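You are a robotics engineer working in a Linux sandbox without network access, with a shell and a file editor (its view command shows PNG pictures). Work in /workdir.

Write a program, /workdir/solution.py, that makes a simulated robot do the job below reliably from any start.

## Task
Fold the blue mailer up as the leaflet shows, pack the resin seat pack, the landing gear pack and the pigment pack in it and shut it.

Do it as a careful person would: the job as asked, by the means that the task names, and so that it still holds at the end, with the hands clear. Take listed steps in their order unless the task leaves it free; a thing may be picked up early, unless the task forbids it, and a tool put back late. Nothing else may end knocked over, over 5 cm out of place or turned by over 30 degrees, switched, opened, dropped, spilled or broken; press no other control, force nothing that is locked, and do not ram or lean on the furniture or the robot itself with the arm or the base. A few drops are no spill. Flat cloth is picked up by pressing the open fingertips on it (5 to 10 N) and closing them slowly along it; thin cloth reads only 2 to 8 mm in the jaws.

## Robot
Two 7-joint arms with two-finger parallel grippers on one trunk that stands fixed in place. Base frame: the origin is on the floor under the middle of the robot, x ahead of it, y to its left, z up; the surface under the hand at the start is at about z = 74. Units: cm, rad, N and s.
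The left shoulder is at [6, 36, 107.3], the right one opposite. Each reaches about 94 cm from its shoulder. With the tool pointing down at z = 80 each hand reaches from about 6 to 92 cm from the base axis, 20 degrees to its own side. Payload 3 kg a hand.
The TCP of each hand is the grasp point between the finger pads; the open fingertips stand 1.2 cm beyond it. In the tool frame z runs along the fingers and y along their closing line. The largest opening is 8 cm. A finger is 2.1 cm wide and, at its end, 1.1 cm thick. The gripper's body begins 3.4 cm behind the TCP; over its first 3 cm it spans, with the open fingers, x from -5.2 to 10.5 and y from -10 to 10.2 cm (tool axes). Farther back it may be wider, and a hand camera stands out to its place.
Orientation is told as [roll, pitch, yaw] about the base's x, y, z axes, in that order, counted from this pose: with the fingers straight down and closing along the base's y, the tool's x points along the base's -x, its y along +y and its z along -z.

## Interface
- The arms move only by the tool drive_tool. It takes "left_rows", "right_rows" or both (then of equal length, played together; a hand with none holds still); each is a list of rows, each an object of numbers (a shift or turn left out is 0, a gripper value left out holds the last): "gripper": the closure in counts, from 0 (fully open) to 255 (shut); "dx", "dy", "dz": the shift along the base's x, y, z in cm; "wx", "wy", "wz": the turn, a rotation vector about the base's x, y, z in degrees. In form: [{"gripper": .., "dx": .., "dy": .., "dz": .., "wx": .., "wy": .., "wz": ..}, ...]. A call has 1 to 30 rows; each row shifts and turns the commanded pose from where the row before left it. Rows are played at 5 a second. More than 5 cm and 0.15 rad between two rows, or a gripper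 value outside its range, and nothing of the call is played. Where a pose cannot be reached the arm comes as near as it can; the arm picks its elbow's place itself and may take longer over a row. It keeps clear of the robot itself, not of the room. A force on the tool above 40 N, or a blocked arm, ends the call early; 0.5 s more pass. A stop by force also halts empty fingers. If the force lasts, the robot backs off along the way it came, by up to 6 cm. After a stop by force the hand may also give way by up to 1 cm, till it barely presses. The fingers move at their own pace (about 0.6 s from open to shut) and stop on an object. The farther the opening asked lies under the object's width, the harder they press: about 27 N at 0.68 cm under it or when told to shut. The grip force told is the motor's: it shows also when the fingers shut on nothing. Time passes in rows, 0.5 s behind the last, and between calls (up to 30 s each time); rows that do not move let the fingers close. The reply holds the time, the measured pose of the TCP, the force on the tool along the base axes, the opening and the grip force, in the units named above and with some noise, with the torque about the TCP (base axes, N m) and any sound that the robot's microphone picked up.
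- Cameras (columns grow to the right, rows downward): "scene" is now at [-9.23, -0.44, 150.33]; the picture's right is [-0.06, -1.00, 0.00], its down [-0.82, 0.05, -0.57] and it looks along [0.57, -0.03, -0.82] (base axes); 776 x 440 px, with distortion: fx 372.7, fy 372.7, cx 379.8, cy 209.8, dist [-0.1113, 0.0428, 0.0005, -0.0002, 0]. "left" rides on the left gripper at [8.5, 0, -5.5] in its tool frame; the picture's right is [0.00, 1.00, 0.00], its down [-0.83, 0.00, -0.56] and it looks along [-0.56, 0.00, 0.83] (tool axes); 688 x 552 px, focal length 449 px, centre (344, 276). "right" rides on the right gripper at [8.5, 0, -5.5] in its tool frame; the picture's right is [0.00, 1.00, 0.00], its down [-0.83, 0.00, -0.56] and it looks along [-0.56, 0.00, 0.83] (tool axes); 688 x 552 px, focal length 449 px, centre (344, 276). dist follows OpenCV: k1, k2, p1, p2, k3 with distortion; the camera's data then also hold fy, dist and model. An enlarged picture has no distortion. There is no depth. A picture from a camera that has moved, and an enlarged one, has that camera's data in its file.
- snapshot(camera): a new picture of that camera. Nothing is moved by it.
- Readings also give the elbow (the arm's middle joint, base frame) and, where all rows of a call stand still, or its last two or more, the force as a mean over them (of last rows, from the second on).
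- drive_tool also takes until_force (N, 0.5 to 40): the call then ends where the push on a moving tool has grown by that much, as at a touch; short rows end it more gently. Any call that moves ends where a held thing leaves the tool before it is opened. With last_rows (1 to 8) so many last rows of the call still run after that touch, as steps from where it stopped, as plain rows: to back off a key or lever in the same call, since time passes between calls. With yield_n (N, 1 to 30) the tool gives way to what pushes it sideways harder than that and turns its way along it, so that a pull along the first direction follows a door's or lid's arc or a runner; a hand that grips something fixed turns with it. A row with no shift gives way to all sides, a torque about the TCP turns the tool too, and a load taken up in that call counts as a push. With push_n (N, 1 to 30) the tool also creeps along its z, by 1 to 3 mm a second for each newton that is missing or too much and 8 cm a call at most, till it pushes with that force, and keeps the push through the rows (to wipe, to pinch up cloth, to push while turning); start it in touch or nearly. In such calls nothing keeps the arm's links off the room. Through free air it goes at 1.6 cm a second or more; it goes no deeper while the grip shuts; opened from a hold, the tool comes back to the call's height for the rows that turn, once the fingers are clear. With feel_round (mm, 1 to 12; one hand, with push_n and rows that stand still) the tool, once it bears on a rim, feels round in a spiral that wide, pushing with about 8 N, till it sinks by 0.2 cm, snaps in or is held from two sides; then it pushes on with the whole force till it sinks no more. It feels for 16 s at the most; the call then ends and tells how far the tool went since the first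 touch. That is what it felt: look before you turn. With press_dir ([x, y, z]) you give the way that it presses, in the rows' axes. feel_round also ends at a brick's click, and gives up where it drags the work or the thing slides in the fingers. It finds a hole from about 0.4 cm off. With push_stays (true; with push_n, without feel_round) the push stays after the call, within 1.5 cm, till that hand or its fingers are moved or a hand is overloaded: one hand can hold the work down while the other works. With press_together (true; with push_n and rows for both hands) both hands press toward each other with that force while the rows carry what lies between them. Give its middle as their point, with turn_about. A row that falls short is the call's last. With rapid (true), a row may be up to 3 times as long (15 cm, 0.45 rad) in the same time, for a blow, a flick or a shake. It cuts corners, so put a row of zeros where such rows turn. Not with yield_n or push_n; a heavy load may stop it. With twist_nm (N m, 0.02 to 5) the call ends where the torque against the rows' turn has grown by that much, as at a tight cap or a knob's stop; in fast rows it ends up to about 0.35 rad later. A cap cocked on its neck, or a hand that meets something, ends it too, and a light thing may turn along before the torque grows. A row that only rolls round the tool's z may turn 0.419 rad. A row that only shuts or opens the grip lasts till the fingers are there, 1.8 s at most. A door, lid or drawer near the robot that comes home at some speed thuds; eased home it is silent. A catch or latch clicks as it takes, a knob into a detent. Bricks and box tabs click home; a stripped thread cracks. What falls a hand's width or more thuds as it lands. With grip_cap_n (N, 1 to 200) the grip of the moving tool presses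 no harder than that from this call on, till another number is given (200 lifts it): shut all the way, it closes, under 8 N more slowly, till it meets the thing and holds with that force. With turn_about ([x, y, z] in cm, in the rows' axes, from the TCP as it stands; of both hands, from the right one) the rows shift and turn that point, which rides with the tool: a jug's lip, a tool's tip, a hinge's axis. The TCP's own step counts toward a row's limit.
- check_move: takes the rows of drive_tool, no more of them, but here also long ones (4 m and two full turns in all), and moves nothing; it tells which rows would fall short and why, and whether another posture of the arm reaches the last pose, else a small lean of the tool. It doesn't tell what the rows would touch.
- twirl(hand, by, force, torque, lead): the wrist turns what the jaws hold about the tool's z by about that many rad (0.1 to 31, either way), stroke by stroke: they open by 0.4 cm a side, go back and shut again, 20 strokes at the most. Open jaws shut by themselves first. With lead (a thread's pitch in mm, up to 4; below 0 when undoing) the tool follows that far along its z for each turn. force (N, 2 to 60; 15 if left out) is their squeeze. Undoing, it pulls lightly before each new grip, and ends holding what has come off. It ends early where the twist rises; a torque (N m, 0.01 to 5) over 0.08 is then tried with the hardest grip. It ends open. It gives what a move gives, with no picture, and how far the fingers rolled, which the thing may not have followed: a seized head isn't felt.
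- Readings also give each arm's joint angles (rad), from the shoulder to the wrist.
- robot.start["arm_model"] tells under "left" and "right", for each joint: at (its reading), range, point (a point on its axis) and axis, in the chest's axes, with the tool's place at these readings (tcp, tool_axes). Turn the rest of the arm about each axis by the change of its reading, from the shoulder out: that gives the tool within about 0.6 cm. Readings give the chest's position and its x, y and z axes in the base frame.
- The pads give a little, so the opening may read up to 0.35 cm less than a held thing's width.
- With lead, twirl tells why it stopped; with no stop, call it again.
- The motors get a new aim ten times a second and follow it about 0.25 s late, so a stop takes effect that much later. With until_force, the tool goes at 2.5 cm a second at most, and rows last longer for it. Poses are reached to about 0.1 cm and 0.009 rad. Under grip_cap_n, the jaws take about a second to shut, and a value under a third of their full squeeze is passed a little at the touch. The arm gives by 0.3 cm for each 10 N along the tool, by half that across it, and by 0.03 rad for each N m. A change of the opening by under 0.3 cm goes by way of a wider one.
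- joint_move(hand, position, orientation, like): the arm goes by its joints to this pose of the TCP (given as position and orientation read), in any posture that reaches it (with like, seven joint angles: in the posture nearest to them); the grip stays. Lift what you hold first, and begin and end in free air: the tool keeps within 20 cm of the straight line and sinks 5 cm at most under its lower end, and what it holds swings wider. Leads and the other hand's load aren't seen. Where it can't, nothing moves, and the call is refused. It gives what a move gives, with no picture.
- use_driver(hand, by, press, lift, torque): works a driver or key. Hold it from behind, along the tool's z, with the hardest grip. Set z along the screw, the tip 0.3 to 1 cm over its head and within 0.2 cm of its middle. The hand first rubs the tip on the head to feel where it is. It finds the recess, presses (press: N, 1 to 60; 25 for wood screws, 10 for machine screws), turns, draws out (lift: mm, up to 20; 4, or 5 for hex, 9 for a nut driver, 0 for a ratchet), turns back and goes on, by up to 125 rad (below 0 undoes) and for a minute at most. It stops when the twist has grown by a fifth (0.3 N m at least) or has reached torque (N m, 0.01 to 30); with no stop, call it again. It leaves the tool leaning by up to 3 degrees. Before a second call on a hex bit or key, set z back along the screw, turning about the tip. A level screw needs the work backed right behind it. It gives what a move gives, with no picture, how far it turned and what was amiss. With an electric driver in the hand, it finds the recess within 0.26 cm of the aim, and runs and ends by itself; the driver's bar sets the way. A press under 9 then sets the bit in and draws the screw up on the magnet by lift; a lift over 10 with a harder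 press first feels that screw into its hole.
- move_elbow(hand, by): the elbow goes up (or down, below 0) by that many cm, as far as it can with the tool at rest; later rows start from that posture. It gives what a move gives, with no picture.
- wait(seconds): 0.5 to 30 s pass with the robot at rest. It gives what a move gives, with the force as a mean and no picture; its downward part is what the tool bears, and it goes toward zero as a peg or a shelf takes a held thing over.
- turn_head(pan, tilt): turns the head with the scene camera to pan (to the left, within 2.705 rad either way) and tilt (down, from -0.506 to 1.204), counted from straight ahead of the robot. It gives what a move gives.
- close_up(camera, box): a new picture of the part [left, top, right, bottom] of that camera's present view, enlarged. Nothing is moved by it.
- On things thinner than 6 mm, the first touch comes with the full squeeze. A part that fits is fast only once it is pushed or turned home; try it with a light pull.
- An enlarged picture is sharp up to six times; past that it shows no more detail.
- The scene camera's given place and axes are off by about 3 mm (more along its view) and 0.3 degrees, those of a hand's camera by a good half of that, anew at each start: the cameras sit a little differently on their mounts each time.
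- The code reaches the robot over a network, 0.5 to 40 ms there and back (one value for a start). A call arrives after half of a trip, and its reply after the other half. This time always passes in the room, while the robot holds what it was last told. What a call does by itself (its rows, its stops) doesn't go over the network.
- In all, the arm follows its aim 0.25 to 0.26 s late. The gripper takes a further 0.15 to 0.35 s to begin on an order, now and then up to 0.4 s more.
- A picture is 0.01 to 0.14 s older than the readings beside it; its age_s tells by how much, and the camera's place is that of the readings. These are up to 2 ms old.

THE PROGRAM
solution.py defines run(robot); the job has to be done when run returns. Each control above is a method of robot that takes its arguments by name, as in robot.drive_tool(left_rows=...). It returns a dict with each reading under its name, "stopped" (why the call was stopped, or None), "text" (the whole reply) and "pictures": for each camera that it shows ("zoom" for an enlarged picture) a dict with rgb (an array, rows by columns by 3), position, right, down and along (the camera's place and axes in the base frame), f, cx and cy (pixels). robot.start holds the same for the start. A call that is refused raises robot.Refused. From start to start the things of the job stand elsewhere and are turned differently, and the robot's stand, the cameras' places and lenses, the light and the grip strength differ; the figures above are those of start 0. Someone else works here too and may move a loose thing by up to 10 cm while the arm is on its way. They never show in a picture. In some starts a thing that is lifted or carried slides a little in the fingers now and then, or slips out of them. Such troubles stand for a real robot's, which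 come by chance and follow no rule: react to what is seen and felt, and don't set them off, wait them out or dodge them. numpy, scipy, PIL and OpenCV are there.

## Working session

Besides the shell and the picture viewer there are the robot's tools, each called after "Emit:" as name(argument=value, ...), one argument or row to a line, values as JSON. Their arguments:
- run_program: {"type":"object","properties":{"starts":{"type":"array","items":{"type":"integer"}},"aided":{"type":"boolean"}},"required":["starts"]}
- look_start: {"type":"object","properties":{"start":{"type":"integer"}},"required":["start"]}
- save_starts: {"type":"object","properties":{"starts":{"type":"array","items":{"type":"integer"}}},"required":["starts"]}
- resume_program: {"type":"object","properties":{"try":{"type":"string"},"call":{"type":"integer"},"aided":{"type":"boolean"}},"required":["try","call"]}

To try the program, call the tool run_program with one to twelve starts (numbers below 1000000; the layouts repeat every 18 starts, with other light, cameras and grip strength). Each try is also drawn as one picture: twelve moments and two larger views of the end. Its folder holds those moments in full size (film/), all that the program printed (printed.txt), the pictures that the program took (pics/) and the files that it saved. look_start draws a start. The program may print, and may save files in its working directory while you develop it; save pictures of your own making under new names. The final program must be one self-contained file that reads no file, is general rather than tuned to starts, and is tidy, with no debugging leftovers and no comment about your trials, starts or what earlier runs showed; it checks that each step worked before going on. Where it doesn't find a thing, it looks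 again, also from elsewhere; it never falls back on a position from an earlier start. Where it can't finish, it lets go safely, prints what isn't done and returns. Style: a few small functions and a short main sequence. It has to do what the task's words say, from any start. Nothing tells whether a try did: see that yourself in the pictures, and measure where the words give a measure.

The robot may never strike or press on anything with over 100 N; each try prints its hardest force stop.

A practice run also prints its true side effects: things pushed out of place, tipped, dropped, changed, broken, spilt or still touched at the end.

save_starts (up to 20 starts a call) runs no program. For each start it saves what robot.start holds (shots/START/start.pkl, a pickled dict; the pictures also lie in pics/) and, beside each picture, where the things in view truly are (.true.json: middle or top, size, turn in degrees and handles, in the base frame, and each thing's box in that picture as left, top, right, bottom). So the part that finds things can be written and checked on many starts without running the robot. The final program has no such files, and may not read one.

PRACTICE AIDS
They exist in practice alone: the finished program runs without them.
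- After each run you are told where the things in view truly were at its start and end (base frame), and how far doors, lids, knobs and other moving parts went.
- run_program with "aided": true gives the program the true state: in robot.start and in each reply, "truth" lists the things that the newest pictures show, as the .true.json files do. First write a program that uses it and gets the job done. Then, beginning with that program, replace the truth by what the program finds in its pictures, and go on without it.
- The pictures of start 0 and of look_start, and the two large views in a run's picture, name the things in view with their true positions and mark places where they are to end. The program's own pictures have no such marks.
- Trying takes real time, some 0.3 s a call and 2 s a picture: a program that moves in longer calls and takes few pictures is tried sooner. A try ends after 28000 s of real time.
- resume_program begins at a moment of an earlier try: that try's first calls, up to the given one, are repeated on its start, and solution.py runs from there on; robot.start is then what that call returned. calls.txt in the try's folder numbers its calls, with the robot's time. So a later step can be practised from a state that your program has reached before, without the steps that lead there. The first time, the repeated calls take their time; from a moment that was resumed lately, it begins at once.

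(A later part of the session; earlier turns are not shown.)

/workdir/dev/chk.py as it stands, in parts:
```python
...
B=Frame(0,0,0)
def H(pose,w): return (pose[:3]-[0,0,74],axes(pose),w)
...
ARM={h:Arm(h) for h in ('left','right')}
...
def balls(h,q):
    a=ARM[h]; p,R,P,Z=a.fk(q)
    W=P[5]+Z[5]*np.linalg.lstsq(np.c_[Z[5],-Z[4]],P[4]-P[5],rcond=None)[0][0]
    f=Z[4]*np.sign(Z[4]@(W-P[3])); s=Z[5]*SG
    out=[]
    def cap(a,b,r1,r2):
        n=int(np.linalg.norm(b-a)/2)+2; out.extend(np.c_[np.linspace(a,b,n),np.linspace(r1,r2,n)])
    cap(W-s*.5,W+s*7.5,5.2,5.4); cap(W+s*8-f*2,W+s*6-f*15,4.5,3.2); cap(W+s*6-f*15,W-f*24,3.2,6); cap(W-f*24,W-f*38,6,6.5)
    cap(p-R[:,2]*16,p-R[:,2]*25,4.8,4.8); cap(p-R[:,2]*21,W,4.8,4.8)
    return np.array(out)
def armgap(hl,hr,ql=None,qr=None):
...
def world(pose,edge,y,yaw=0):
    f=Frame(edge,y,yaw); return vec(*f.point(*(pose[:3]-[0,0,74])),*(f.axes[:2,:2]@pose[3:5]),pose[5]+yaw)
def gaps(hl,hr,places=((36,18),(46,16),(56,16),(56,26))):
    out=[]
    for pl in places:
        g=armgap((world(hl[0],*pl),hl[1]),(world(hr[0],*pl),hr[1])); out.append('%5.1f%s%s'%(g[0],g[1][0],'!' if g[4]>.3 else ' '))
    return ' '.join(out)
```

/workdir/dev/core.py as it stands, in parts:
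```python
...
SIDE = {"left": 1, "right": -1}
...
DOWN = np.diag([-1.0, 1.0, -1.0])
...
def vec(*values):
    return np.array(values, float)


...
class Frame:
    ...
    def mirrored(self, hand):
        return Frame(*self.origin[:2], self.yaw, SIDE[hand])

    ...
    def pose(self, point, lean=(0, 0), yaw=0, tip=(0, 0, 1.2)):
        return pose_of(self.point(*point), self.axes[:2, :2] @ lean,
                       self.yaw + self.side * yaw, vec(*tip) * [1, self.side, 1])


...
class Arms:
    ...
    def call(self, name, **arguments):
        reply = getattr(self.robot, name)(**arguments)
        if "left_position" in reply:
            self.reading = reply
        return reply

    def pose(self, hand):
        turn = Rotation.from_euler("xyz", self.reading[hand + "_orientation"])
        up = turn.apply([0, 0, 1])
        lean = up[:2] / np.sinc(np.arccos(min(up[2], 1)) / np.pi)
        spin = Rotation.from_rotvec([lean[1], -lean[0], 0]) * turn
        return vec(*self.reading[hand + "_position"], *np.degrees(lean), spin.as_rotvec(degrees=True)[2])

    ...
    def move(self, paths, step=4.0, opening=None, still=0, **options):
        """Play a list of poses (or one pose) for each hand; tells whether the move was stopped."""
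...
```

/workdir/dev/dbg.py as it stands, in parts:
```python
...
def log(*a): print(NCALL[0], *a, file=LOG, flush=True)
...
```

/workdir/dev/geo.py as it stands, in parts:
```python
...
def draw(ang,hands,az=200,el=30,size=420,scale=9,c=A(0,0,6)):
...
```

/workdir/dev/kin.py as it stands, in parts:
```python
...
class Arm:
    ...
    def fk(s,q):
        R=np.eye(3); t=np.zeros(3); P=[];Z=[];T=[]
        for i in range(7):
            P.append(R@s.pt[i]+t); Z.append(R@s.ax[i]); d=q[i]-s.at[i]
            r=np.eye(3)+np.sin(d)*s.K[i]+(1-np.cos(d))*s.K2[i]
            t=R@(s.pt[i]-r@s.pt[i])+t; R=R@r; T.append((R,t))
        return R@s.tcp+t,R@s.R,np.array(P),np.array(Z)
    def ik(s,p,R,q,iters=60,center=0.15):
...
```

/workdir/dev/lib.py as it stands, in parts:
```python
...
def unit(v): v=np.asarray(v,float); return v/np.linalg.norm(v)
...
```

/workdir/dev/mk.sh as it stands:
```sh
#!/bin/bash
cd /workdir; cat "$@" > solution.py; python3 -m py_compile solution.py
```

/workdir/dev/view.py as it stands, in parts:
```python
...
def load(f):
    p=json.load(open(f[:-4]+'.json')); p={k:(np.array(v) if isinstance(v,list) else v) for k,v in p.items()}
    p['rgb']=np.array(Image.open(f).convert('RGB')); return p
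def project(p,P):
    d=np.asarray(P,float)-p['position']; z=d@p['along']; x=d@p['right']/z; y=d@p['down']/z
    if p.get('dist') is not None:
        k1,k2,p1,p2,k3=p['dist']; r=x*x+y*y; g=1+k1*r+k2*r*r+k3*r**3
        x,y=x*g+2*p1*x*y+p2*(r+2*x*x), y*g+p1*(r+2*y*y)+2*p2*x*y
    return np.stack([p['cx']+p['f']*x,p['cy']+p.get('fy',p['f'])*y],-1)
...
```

```bash
cd /workdir/dev; sed -i 's/cap(W-s\*.5,W+s\*7.5,5.2,5.4); cap(W+s\*8-f\*2,W+s\*6-f\*15,4.5,3.2)/cap(W-s*.5,W+s*8,5.8,6.3); cap(W+s*8.5-f*2,W+s*6-f*15,5.4,3.8)/' chk.py; cat > c2.py <<'E'
from chk import *
def front(a):
    t=np.radians(a); y=np.interp(a,[50,110],[-3.5,-8]); ly=np.interp(a,[50,110],[0,-10])
    r,d=(5.8,1.4) if a<55 else (4.4,0)
    return B.pose((-5.15-r*np.cos(t)-.15*np.sin(t),y,.15+r*np.sin(t)-.15*np.cos(t)),lean=(-35,ly),yaw=90,tip=(0,4,1.2-d))
hold=B.pose((2,4.8,.3),lean=(12,0))
for a in (0,55,90,150): print('front',a,gaps((hold,5),(front(a),8)))
BR=B.mirrored('right')
for y,l in ((2,15),(4,15),(3,25)):
  for a in (34,60,90):
    t=np.radians(a)
    print('b',y,l,a,gaps((B.pose((5.15+18*np.cos(t),y,18*np.sin(t)),(0,l),-90,(0,0,0)),8),(B.pose((-.5,-7,.3)),2)))
  for wl in (0,10):
    for nm,w in (('roll',((-1,8,2),(0,wl),0)),('over',((-1,6.5,6.5),(0,wl),0)),('ear',((-2,7,2),(0,wl),0))):
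      hp=((5.15,-y,17.6),(0,-l),90,(0,0,0))
      print(nm,y,l,wl,'R works',gaps((BR.pose(*hp),.3),(BR.pose(*w),3)),'| L works',gaps((B.pose(*w),3),(B.pose(*hp),.3)))
E
python3 c2.py
```

```text
front 0  -5.9a   -5.4a   -4.0a   -2.6a 
front 55  -5.6a   -4.2a   -3.5L   -3.8L 
front 90  -2.6a   -0.9a   -0.5L   -2.4L 
front 150  -1.5a   -0.1a    1.2a    0.1a 
b 2 15 34   4.4a    3.5a    3.3a    4.0a 
b 2 15 60   3.4a    3.2a    3.1a    3.5a 
b 2 15 90   1.4R    1.4R    1.4R    1.4R 
roll 2 15 0 R works   2.5R    2.5R    2.5R    2.2a  | L works   2.5L    2.4L    1.6L   -1.0L 
over 2 15 0 R works  -1.3a   -1.7a   -1.6a   -2.4a  | L works   1.3L    1.3L    1.3L   -0.2L 
ear 2 15 0 R works   2.3R    2.1a    2.2a    1.8a  | L works   2.3L    2.3L    2.3L   -0.0L 
roll 2 15 10 R works   5.7R    5.7R    5.7R    5.1a  | L works  -4.8L   -2.4L   -0.5L   -3.1L 
over 2 15 10 R works   2.4a    1.8a    2.0a    0.8a  | L works  -3.4L   -1.0L    0.4L   -2.4L 
ear 2 15 10 R works   5.3R    5.1a    5.2a    4.4a  | L works  -5.5L   -2.4L   -0.3L   -3.3L 
b 4 15 34   5.5a    4.7a    4.5a    5.0a 
b 4 15 60   4.4a    4.2a    4.2a    4.5a 
b 4 15 90   3.1R    3.1R    3.1R    3.1R 
roll 4 15 0 R works   4.1a    3.7a    3.8a    3.1a  | L works   3.8L    3.7L    2.8L   -0.1L 
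over 4 15 0 R works  -0.1a   -0.6a   -0.5a   -1.4a  | L works   2.9L    2.9L    2.9L    0.6L 
ear 4 15 0 R works   3.4a    3.0a    3.1a    2.6a  | L works   3.9L    3.9L    3.3L    0.6L 
roll 4 15 10 R works   7.5R    7.1a    7.2a    6.3a  | L works  -3.5L   -0.6L    1.1L   -1.2L 
over 4 15 10 R works   3.8a    3.2a    3.3a    2.2a  | L works  -1.6L    0.6L    1.8L   -0.7L 
ear 4 15 10 R works   6.7a    6.3a    6.4a    5.6a  | L works  -3.9L   -1.0L    1.0L   -1.7L 
b 3 25 34   8.9a    7.4a    6.6a    7.4a 
b 3 25 60   6.2R    6.2R    6.2R    6.2R 
b 3 25 90   3.2R    3.2R    3.2R    3.2R 
roll 3 25 0 R works   4.3R    4.3R    4.3R    4.3R  | L works   3.7L    3.6L    2.7L   -0.2L 
over 3 25 0 R works   1.0a    0.8a    0.9a    0.8a  | L works   2.9L    2.9L    2.9L    0.9L 
ear 3 25 0 R works   3.9R    3.9R    3.9R    3.9R  | L works   3.9L    3.9L    3.2L    0.5L 
roll 3 25 10 R works   7.7R    7.7R    7.7R    7.7R  | L works  -3.5L   -0.6L    1.0L   -1.2L 
over 3 25 10 R works   5.0a    4.6a    4.8a    4.5a  | L works  -0.7L    1.1L    2.3L    0.0L 
ear 3 25 10 R works   7.1R    7.1R    7.1R    7.1R  | L works  -3.6L   -1.0L    1.0L   -1.7L 
```

```bash
cd /workdir/dev; cat >> chk.py <<'E'
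def armpic(cases,place=(46,16),views=((180,35),(270,0)),size=330,scale=4.2):
    from PIL import Image
    rows=[]
    for az,el in views:
        row=[]
        for ang,hl,hr in cases:
            g=armgap((world(hl[0],*place),hl[1]),(world(hr[0],*place),hr[1])); c=A(-5,0,20)
            im=draw(ang,[H(*hl),H(*hr)],az,el,size,scale,c)
            f=-A(np.cos(np.radians(az))*np.cos(np.radians(el)),np.sin(np.radians(az))*np.cos(np.radians(el)),np.sin(np.radians(el))); r=unit(np.cross(f,[0,0,1])); d=np.cross(f,r)
            for h,q,col in (('left',g[2],(220,60,0)),('right',g[3],(0,140,0))):
                for b in balls(h,q):
                    v=b[:3]-A(*place,74)-c; cv2.circle(im,(int(v@r*scale+size/2),int(v@d*scale+size/2)),int(b[3]*scale),col,1)
            cv2.putText(im,'%.1f %s'%g[:2],(4,12),0,.4,(0,0,0)); row.append(im)
        rows.append(np.hstack(row))
    Image.fromarray(np.vstack(rows)).save('/workdir/pics/s.png')
E
cat > c4.py <<'E'
from chk import *
def front(a):
    t=np.radians(a); y=np.interp(a,[50,110],[-3.5,-8]); ly=np.interp(a,[50,110],[0,-10])
    r,d=(5.8,1.4) if a<55 else (4.4,0)
    return B.pose((-5.15-r*np.cos(t)-.15*np.sin(t),y,.15+r*np.sin(t)-.15*np.cos(t)),lean=(-35,ly),yaw=90,tip=(0,4,1.2-d))
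hold=B.pose((2,4.8,.3),lean=(12,0)); hp=((5.15,-4,17.6),(0,-15),90,(0,0,0))
armpic([(dict(back=35),(hold,5),(front(0),8)),(dict(back=35,front=150),(hold,5),(front(150),8)),(dict(back=90,front=80),(B.pose((-1,8,2),(0,10),0),3),(B.pose(*hp),.3)),(dict(back=90,front=80),(B.pose((-1,8,2),(0,0),0),3),(B.pose(*hp),.3))],views=((180,89.9),(270,0)))
E
python3 c4.py
```

```text
(no output)
```

View /workdir/pics/s.png

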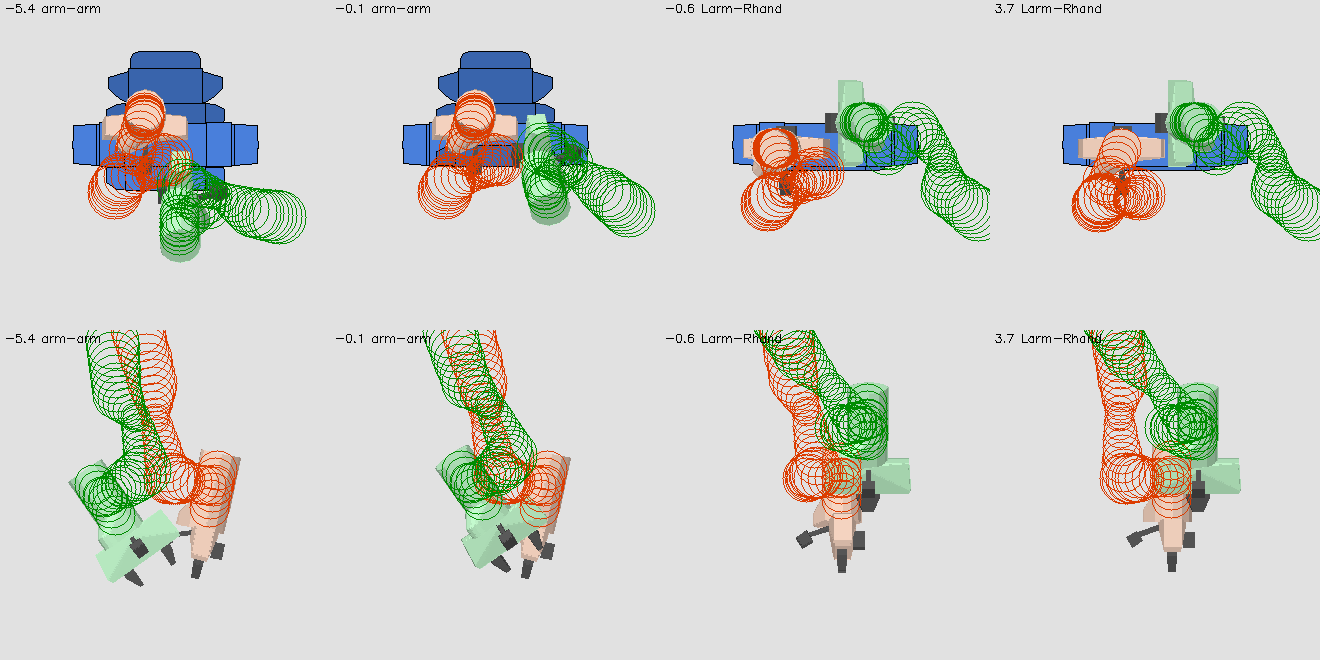

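```bash
cd /workdir; cat > dev/t.py <<'E'
import pickle
def main(arms):
    out = []
    def rec(tag):
        out.append((tag, {h: (arms.pose(h), arms.reading[h + '_joint angles'], arms.reading[h + '_elbow']) for h in SIDE}))
        log(tag, *[(np.array(arms.reading[h + '_joint angles']), np.array(arms.reading[h + '_elbow']).round(0)) for h in SIDE])
    def both(p):
        arms.move({h: vec(*p) * [1, s, 1, 1, s, s] for h, s in SIDE.items()}); rec(p)
    seq = [(45, 18, 92, 0, 0, 0), (65, 18, 84, 0, 0, 0), (38, 18, 84, 0, 0, -90), (48, 18, 86, 0, 30, -90), (48, 18, 86, -30, 0, 0), (45, 18, 92, 0, 0, 0)]
    for p in seq: both(p)
    for h, s in SIDE.items():
        r = arms.call('joint_move', hand=h, position=[45, 18 * s, 92], orientation=[0, 0, 0], like=[0.9 * s, .5, -1.0 * s, 2.3, .6 * s, 1.0, -.5 * s]); arms.aim[h] = arms.pose(h)
    rec('jm')
    for p in seq * 2: both(p)
    for h in SIDE: r = arms.call('move_elbow', hand=h, by=-6); log(r['text'][:150].split('time')[0])
    rec('elbow')
    pickle.dump(out, open('probe.pkl', 'wb'))
E
dev/mk.sh dev/core.py dev/dbg.py dev/t.py
```

```text
(no output)
```

Emit:
run_program(
  starts=[13],
  aided=true,
)

```text
start 13: the program ran to its end; ended at 15 s after 6 calls; force stops 0; side effects: none; picture: runs/021_start13/film.png
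truly, at the start (base frame, cm): blue mailer middle [53.3, 16.5, 74.1], turned -83.0 degrees; resin seat pack middle [51.8, -32.4, 75.2], turned 169.0 degrees; blue mailer inside top [53.7, 16.5, 74.3], turned -83.0 degrees; landing gear pack middle [52.7, -25.3, 75.2], turned 172.0 degrees; pigment pack middle [53.7, -18.2, 75.2], turned 175.0 degrees; spares tray middle [52.7, -25.3, 74.4], turned 172.0 degrees; blue mailer left outer wall middle [51.7, 29.1, 74.1], turned to -0.0 degrees (shut 90.0, open 0.0); blue mailer front wall middle [45.4, 15.4, 74.1], turned to 0.0 degrees (shut 90.0, open 0.0); blue mailer left front ear middle [44.0, 27.1, 74.1], turned to -0.0 degrees (shut 90.0, open 0.0); blue mailer left wall top middle [51.3, 32.3, 74.1], turned to -0.0 degrees (shut 90.0, open 0.0); blue mailer left back ear middle [59.7, 29.1, 74.1], turned to 0.0 degrees (shut 90.0, open 0.0); blue mailer back wall middle [61.3, 17.5, 74.1], turned to -0.0 degrees (shut 90.0, open 0.0); blue mailer left inner wall middle [50.9, 35.5, 74.1], turned to -0.0 degrees (shut 90.0, open 0.0); blue mailer right inner wall middle [55.8, -2.5, 74.1], turned to -0.0 degrees (shut 90.0, open 0.0); blue mailer right front ear middle [47.0, 3.8, 74.1], turned to -0.0 degrees (shut 90.0, open 0.0); blue mailer right outer wall middle [55.0, 3.8, 74.1], turned to -0.0 degrees (shut 90.0, open 0.0)
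truly, at the end (base frame, cm): blue mailer middle [53.3, 16.5, 74.1], turned -83.0 degrees; resin seat pack middle [51.8, -32.4, 75.2], turned 169.0 degrees; blue mailer inside top [53.7, 16.5, 74.3], turned -83.0 degrees; landing gear pack middle [52.7, -25.3, 75.2], turned 172.0 degrees; pigment pack middle [53.7, -18.2, 75.2], turned 175.0 degrees; blue mailer front wall middle [45.4, 15.4, 74.1], turned to 0.0 degrees (shut 90.0, open 0.0); blue mailer left front ear middle [44.0, 27.1, 74.1], turned to -0.0 degrees (shut 90.0, open 0.0); spares tray middle [52.7, -25.3, 74.4], turned 172.0 degrees; blue mailer left outer wall middle [51.7, 29.1, 74.1], turned to -0.0 degrees (shut 90.0, open 0.0); blue mailer right front ear middle [47.0, 3.8, 74.1], turned to -0.0 degrees (shut 90.0, open 0.0); blue mailer left wall top middle [51.3, 32.3, 74.1], turned to -0.0 degrees (shut 90.0, open 0.0); blue mailer back wall middle [61.3, 17.5, 74.1], turned to -0.0 degrees (shut 90.0, open 0.0); blue mailer right outer wall middle [55.0, 3.8, 74.1], turned to -0.0 degrees (shut 90.0, open 0.0); blue mailer left back ear middle [59.7, 29.1, 74.1], turned to 0.0 degrees (shut 90.0, open 0.0); blue mailer left inner wall middle [50.9, 35.5, 74.1], turned to -0.0 degrees (shut 90.0, open 0.0); blue mailer right inner wall middle [55.8, -2.5, 74.1], turned to -0.0 degrees (shut 90.0, open 0.0)
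truly, parts that move: blue mailer left outer wall turns from 90 (shut) to 0 (open) degrees: -0 at the start, -0 to -0 on the way, -0 at the end; blue mailer front wall turns from 90 (shut) to 0 (open) degrees: 0 at the start, 0 to 0 on the way, 0 at the end; blue mailer left front ear turns from 90 (shut) to 0 (open) degrees: -0 at the start, -0 to -0 on the way, -0 at the end; blue mailer left wall top turns from 90 (shut) to 0 (open) degrees: -0 at the start, -0 to -0 on the way, -0 at the end; blue mailer left back ear turns from 90 (shut) to 0 (open) degrees: 0 at the start, 0 to 0 on the way, 0 at the end; blue mailer back wall turns from 90 (shut) to 0 (open) degrees: -0 at the start, -0 to -0 on the way, -0 at the end; blue mailer left inner wall turns from 90 (shut) to 0 (open) degrees: -0 at the start, -0 to -0 on the way, -0 at the end; blue mailer right inner wall turns from 90 (shut) to 0 (open) degrees: -0 at the start, -0 to -0 on the way, -0 at the end
```

```bash
cd /workdir; d=$(ls -d runs/*|tail -1); cat $d/log.txt | sed 's/array//g; s/[][(),]//g; s/  */ /g' | cut -c1-300
```

```text
1 45 18 92 0 0 0 0.24 -0.09 0.19 2.62 0.03 0.61 0.41 11. 33. 140. 0.24 -0.09 0.2 2.62 0.03 0.61 0.41 11. -33. 139.
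2 65 18 84 0 0 0 0.19 0.53 0.11 1.96 -0.09 0.65 0.35 29. 30. 131. 0.19 0.53 0.11 1.97 -0.09 0.65 0.36 28. -31. 131.
3 38 18 84 0 0 -90 0.01 0. 0.5 2.83 0. 0.3 -1.06 13. 32. 139. 0.01 0. 0.5 2.83 0. 0.31 -1.06 13. -32. 139.
4 48 18 86 0 30 -90 -0.17 0.15 0.51 2.55 1.02 0.49 -2.17 19. 34. 137. -0.19 0.16 0.52 2.55 1.02 0.48 -2.17 19. -34. 137.
5 48 18 86 -30 0 0 1.44 0.42 -0.77 2.37 2.41 -0.1 -1.65 14. 19. 134. 0.25 0.31 0.48 2.61 1.23 -0.49 -0.6 21. -28. 135.
6 FAILED the left hand fell short of its pose 1.1 0.1 -2.1 -10.6 0.1 -0.2
6 0.309 0.312 0.215 2.117 2.857 -0.572 -2.407 2.215 0.328 -1.676 2.653 0.59 0.476 0.031 46.13 18.08 89.93 -10.6 0.15 -0.18 45.85 -17.91 90.58 -7.62 -0.11 0.01 0.4 0.1 -0.4 -0.4 -1.2 -0.3
```

```bash
cd /workdir/dev; cat > c5.py <<'E'
from chk import *
a=ARM['left']
for q1 in (0,-.3,-.6,-.9,-1.2):
    q=A(q1,.4,.9,2.4,-.5,.9,.6)
    for i in range(30):
        q[0]=q1; q,e=a.ik(A(48,18,92),DOWN,q,3,0)
    p,R,P,Z=a.fk(q); print(q.round(2),round(e,2),P[3].round(0),P[5].round(0),Z[5].round(2))
E
python3 c5.py; cd ..; sed -i 's/    for p in seq: both(p)/    pass/; s/like=\[.*\]); arms/like=[-0.7, 0.55, 1.2, 2.5, -0.7, 1.0, 0.9]); arms/' dev/t.py; dev/mk.sh dev/core.py dev/dbg.py dev/t.py
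```

```text
[-0.   -0.02  0.41  2.53  0.01  0.63  0.4 ] 0.0 [ 13.  33. 139.] [ 40.  21. 113.] [0.39 0.92 0.  ]
[-0.3  -0.02  0.71  2.53  0.02  0.63  0.39] 0.0 [ 13.  33. 139.] [ 40.  21. 113.] [0.38 0.93 0.  ]
[-0.6  -0.03  1.01  2.53  0.04  0.63  0.37] 0.0 [ 13.  32. 139.] [ 40.  21. 113.] [0.36 0.93 0.  ]
[-0.9  -0.06  1.31  2.53  0.1   0.63  0.33] 0.0 [ 12.  31. 139.] [ 40.  21. 113.] [0.32 0.95 0.  ]
[-1.24  0.25  1.61  2.52 -0.4   0.67  0.69] 0.0 [ 16.  40. 138.] [ 41.  24. 113.] [0.64 0.77 0.  ]
```

Emit:
run_program(
  starts=[13],
  aided=true,
)

```text
start 13: the program ran to its end; ended at 8 s after 3 calls; force stops 0; side effects: none; picture: runs/022_start13/film.png
truly, at the start (base frame, cm): blue mailer middle [53.3, 16.5, 74.1], turned -83.0 degrees; resin seat pack middle [51.8, -32.4, 75.2], turned 169.0 degrees; blue mailer inside top [53.7, 16.5, 74.3], turned -83.0 degrees; landing gear pack middle [52.7, -25.3, 75.2], turned 172.0 degrees; pigment pack middle [53.7, -18.2, 75.2], turned 175.0 degrees; spares tray middle [52.7, -25.3, 74.4], turned 172.0 degrees; blue mailer left outer wall middle [51.7, 29.1, 74.1], turned to -0.0 degrees (shut 90.0, open 0.0); blue mailer front wall middle [45.4, 15.4, 74.1], turned to 0.0 degrees (shut 90.0, open 0.0); blue mailer left front ear middle [44.0, 27.1, 74.1], turned to -0.0 degrees (shut 90.0, open 0.0); blue mailer left wall top middle [51.3, 32.3, 74.1], turned to -0.0 degrees (shut 90.0, open 0.0); blue mailer left back ear middle [59.7, 29.1, 74.1], turned to 0.0 degrees (shut 90.0, open 0.0); blue mailer back wall middle [61.3, 17.5, 74.1], turned to -0.0 degrees (shut 90.0, open 0.0); blue mailer left inner wall middle [50.9, 35.5, 74.1], turned to -0.0 degrees (shut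 90.0, open 0.0); blue mailer right inner wall middle [55.8, -2.5, 74.1], turned to -0.0 degrees (shut 90.0, open 0.0); blue mailer right front ear middle [47.0, 3.8, 74.1], turned to -0.0 degrees (shut 90.0, open 0.0); blue mailer right outer wall middle [55.0, 3.8, 74.1], turned to -0.0 degrees (shut 90.0, open 0.0)
truly, at the end (base frame, cm): blue mailer middle [53.3, 16.5, 74.1], turned -83.0 degrees; resin seat pack middle [51.8, -32.4, 75.2], turned 169.0 degrees; blue mailer inside top [53.7, 16.5, 74.3], turned -83.0 degrees; landing gear pack middle [52.7, -25.3, 75.2], turned 172.0 degrees; pigment pack middle [53.7, -18.2, 75.2], turned 175.0 degrees; blue mailer front wall middle [45.4, 15.4, 74.1], turned to 0.0 degrees (shut 90.0, open 0.0); blue mailer left front ear middle [44.0, 27.1, 74.1], turned to -0.0 degrees (shut 90.0, open 0.0); spares tray middle [52.7, -25.3, 74.4], turned 172.0 degrees; blue mailer left outer wall middle [51.7, 29.1, 74.1], turned to -0.0 degrees (shut 90.0, open 0.0); blue mailer right front ear middle [47.0, 3.8, 74.1], turned to -0.0 degrees (shut 90.0, open 0.0); blue mailer left wall top middle [51.3, 32.3, 74.1], turned to -0.0 degrees (shut 90.0, open 0.0); blue mailer back wall middle [61.3, 17.5, 74.1], turned to -0.0 degrees (shut 90.0, open 0.0); blue mailer right outer wall middle [55.0, 3.8, 74.1], turned to -0.0 degrees (shut 90.0, open 0.0); blue mailer left inner wall middle [50.9, 35.5, 74.1], turned to -0.0 degrees (shut 90.0, open 0.0); blue mailer left back ear middle [59.7, 29.1, 74.1], turned to 0.0 degrees (shut 90.0, open 0.0); blue mailer right inner wall middle [55.8, -2.5, 74.1], turned to -0.0 degrees (shut 90.0, open 0.0)
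truly, parts that move: blue mailer left outer wall turns from 90 (shut) to 0 (open) degrees: -0 at the start, -0 to -0 on the way, -0 at the end; blue mailer front wall turns from 90 (shut) to 0 (open) degrees: 0 at the start, 0 to 0 on the way, 0 at the end; blue mailer left front ear turns from 90 (shut) to 0 (open) degrees: -0 at the start, -0 to -0 on the way, -0 at the end; blue mailer left wall top turns from 90 (shut) to 0 (open) degrees: -0 at the start, -0 to -0 on the way, -0 at the end; blue mailer left back ear turns from 90 (shut) to 0 (open) degrees: 0 at the start, 0 to 0 on the way, 0 at the end; blue mailer back wall turns from 90 (shut) to 0 (open) degrees: -0 at the start, -0 to -0 on the way, -0 at the end; blue mailer left inner wall turns from 90 (shut) to 0 (open) degrees: -0 at the start, -0 to -0 on the way, -0 at the end; blue mailer right inner wall turns from 90 (shut) to 0 (open) degrees: -0 at the start, -0 to -0 on the way, -0 at the end
```

```bash
cd /workdir; d=$(ls -d runs/*|tail -1); cat $d/log.txt | sed 's/array//g; s/[][(),]//g; s/  */ /g' | cut -c1-300
```

```text
2 jm -1.24 0.98 1.65 2.52 -1.14 1.15 1.22 22. 58. 126. -0.82 0.57 1.24 2.3 -0.72 0.98 0.7 25. -45. 132.
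3 FAILED a move was stopped: stopped in row 3 right hand: the arm was blocked; the commanded pose is now the measured one
3 -1.237 0.984 1.653 2.522 -1.143 1.143 1.215 -1.333 0.424 1.714 2.574 -0.654 0.752 0.888 44.98 18. 91.98 0. 0.23 0. 45.06 -17.8 91.94 0.1 0.58 1.09 0. -0.5 0. -0.1 -0.2 -0.2
```

View /workdir/runs/022_start13/film.png

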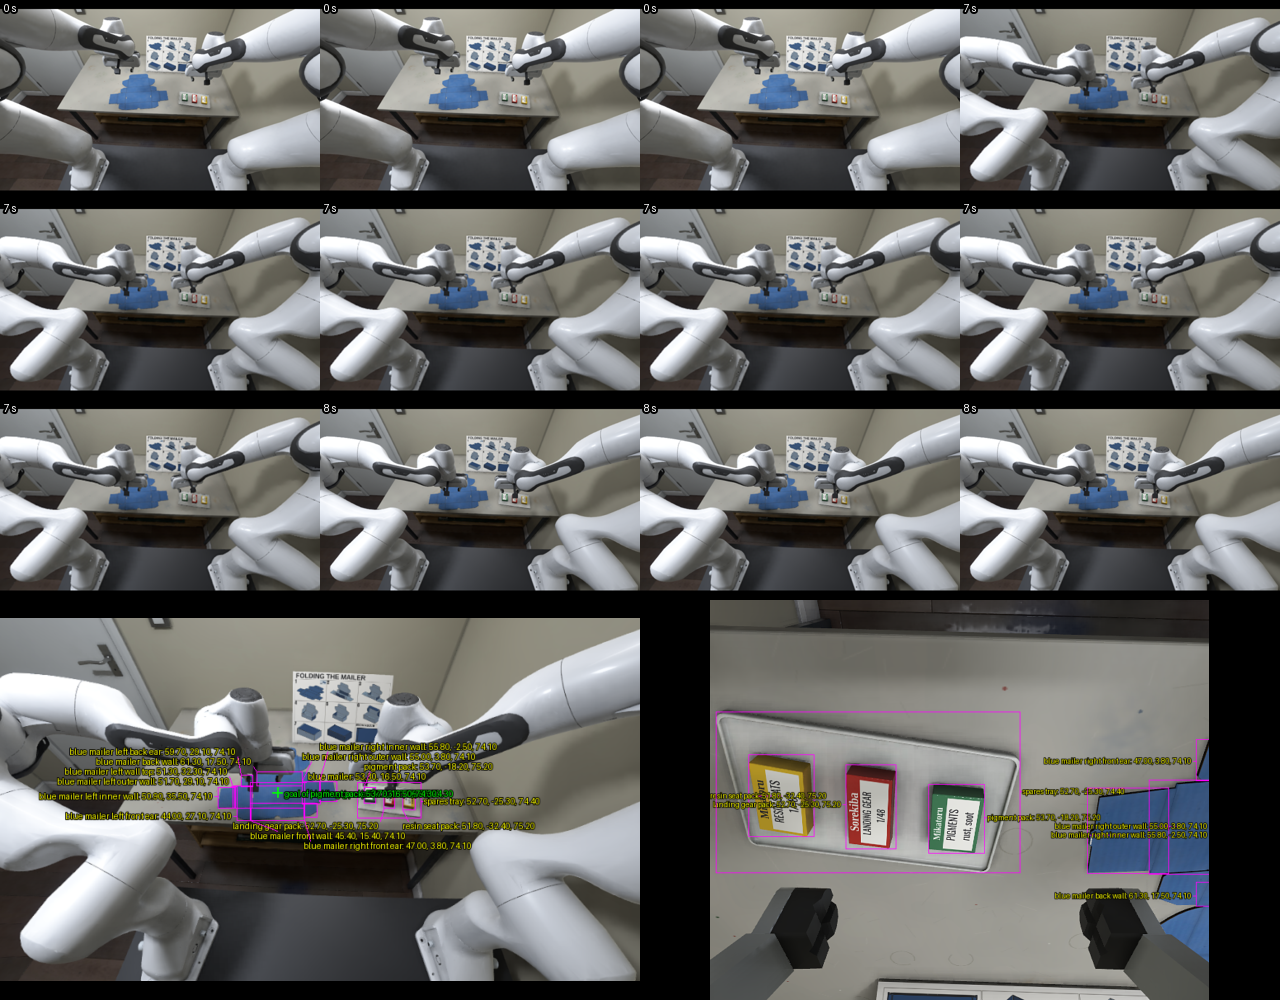

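```bash
cd /workdir/dev
cat > c6.py <<'E'
from chk import *; from view import *; import pickle
S=pickle.load(open('../shots/13/start.pkl','rb')); p=S['pictures']['scene']; im=cv2.resize(p['rgb'],None,fx=2,fy=2)
for h,col in (('left',(255,0,0)),('right',(0,255,0))):
    for b in balls(h,np.array(S[h+'_joint angles'])):
        u=project(p,b[:3])*2; r=b[3]*p['f']*2/((b[:3]-p['position'])@p['along']); cv2.circle(im,tuple(int(x) for x in u),int(r),col,1)
Image.fromarray(im[:420]).save('../pics/s.png')
E
python3 c6.py
```

```text
(no output)
```

View /workdir/pics/s.png

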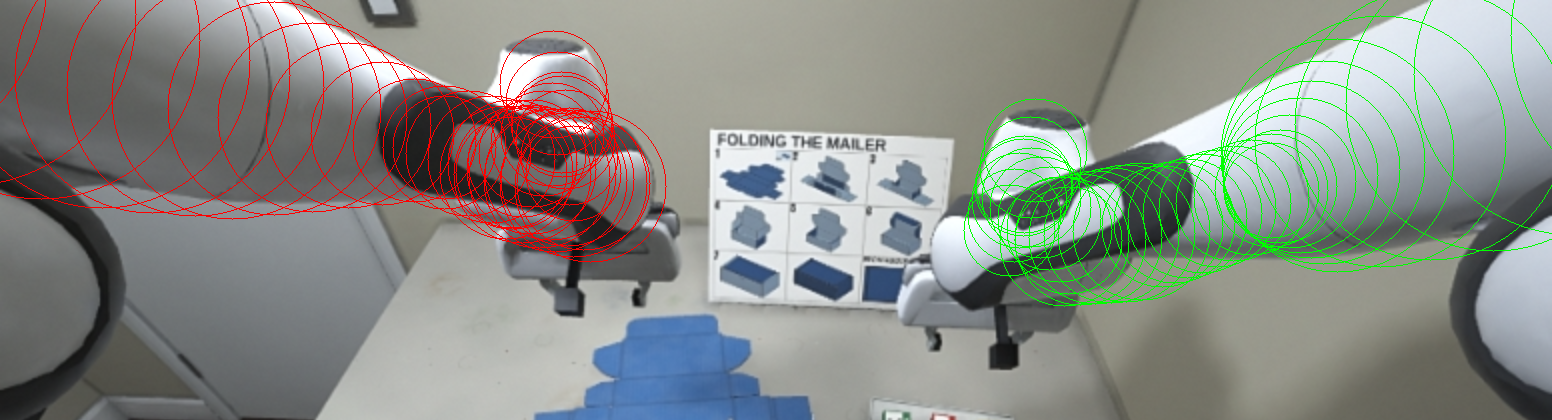

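```bash
cd /workdir; ls; cat dev/core.py
```

```text
__pycache__
dev
pics
runs
sheet.py
shots
solution.py
start0
import numpy as np
import cv2
from scipy.spatial.transform import Rotation

TABLE = 74.0
SIDE = {"left": 1, "right": -1}
OTHER = {"left": "right", "right": "left"}
DOWN = np.diag([-1.0, 1.0, -1.0])


class Failed(Exception):
    """A step did not work."""


# ---------------------------------------------------------------- poses
# A pose is [x, y, z, lean toward x, lean toward y, yaw], in cm and degrees.

def vec(*values):
    return np.array(values, float)


def turn_z(degrees):
    return Rotation.from_euler("z", degrees, degrees=True).as_matrix()


def axes(pose):
    lean = Rotation.from_rotvec([-pose[4], pose[3], 0], degrees=True).as_matrix()
    return lean @ turn_z(pose[5]) @ DOWN


def pose_of(point, lean=(0, 0), yaw=0, tip=(0, 0, 1.2)):
    """The pose that puts the tool's point `tip` at `point`."""
    pose = vec(*point, *lean, yaw)
    pose[:3] -= axes(pose) @ tip
    return pose


def closure(opening):
    return float(np.clip(255 * (1 - opening / 8), 0, 255))


class Frame:
    """A level frame on the table; with side -1 it is mirrored left to right."""

    def __init__(self, x, y, yaw, side=1):
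        self.origin, self.yaw, self.side = vec(x, y, TABLE), yaw, side
        self.axes = turn_z(yaw) @ np.diag([1, side, 1])

    def mirrored(self, hand):
        return Frame(*self.origin[:2], self.yaw, SIDE[hand])

    def point(self, *local):
        return self.origin + self.axes @ local

    def local(self, point):
        return (point - self.origin) @ self.axes

    def pose(self, point, lean=(0, 0), yaw=0, tip=(0, 0, 1.2)):
        return pose_of(self.point(*point), self.axes[:2, :2] @ lean,
                       self.yaw + self.side * yaw, vec(*tip) * [1, self.side, 1])


def raised(pose, height):
    return pose + [0, 0, height, 0, 0, 0]


# ---------------------------------------------------------------- arms

class Arms:
    """Drives the hands through absolute poses and keeps the latest readings."""

    def __init__(self, robot):
        self.robot, self.reading = robot, robot.start
        self.aim = {hand: self.pose(hand) for hand in SIDE}

    def call(self, name, **arguments):
        reply = getattr(self.robot, name)(**arguments)
        if "left_position" in reply:
            self.reading = reply
        return reply

    def pose(self, hand):
        turn = Rotation.from_euler("xyz", self.reading[hand + "_orientation"])
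        up = turn.apply([0, 0, 1])
        lean = up[:2] / np.sinc(np.arccos(min(up[2], 1)) / np.pi)
        spin = Rotation.from_rotvec([lean[1], -lean[0], 0]) * turn
        return vec(*self.reading[hand + "_position"], *np.degrees(lean), spin.as_rotvec(degrees=True)[2])

    def force(self, hand):
        return vec(*self.reading[hand + "_force"])

    def width(self, hand):
        return self.reading[hand + "_width"]

    def move(self, paths, step=4.0, opening=None, still=0, **options):
        """Play a list of poses (or one pose) for each hand; tells whether the move was stopped."""
        paths = {hand: np.vstack([self.aim[hand], path]) for hand, path in paths.items()}
        legs = np.abs([np.diff(path, axis=0) for path in paths.values()])
        sizes = np.maximum(np.linalg.norm(legs[..., :3], axis=2) / step,
                           np.linalg.norm(legs[..., 3:], axis=2) / min(8.0, 4 * step)).max(axis=0)
        times = np.concatenate([[0]] + [leg + np.arange(1, count + 1) / count for leg, count
                                        in enumerate(np.maximum(1, np.ceil(sizes - 1e-6)))])
        times = np.append(times, [times[-1]] * still)
        dense = {hand: np.column_stack([np.interp(times, np.arange(len(path)), column) for column in path.T])
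                 for hand, path in paths.items()}
        for first in range(0, len(times) - 1, 30):
            parts = {hand: poses[first:first + 31] for hand, poses in dense.items()}
            rows = {hand + "_rows": self.rows(poses, opening) for hand, poses in parts.items()}
            stopped = self.call("drive_tool", **rows, **options)["stopped"]
            for hand, poses in parts.items():
                self.aim[hand] = self.pose(hand) if stopped else poses[-1]
            if stopped:
                if "until_force" not in options:
                    raise Failed("a move was stopped: " + stopped)
                return True
        for hand in paths:
            miss = self.pose(hand) - self.aim[hand]
            if np.linalg.norm(miss[:3]) > 1.6 or np.linalg.norm(miss[3:]) > 7:
                self.aim[hand] = self.pose(hand)
                raise Failed("the %s hand fell short of its pose %s" % (hand, miss.round(1)))
        return False

    @staticmethod
    def rows(poses, opening):
        rows = []
        for before, after in zip(poses, poses[1:]):
            turn = Rotation.from_matrix(axes(after) @ axes(before).T).as_rotvec(degrees=True)
            rows.append(dict(zip(("dx", "dy", "dz", "wx", "wy", "wz"), map(float, [*(after - before)[:3], *turn]))))
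            if opening is not None:
                rows[-1]["gripper"] = closure(opening)
        return rows

    def go(self, hand, *poses, **options):
        return self.move({hand: np.array(poses)}, **options)

    def grip(self, hand, opening, **options):
        self.go(hand, self.aim[hand], opening=opening, **options)

    def rise(self, hand, height):
        if self.aim[hand][2] < TABLE + height:
            self.go(hand, raised(self.aim[hand], TABLE + height - self.aim[hand][2]))

    def fly(self, hand, *poses, height=14, opening=None):
        """Go to the first pose by way of free air above it, then on through the others."""
        level = max(TABLE + height, poses[0][2])
        start = raised(self.aim[hand], max(0, level - self.aim[hand][2]))
        self.go(hand, start, raised(poses[0], level - poses[0][2]), *poses, opening=opening)

    def touch_down(self, hand, reach=2.0):
        if not self.go(hand, raised(self.aim[hand], -reach), step=0.3, until_force=4):
            raise Failed("the %s hand found nothing to bear on" % hand)

    def bear(self, hand, newtons):
        """From a touch, press down with about this force and keep it."""
        for _ in range(4):
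            missing = newtons - self.force(hand)[2]
            if abs(missing) < 0.15 * newtons + 1:
                return
            self.go(hand, raised(self.aim[hand], -0.03 * missing), step=0.3, still=2)
```

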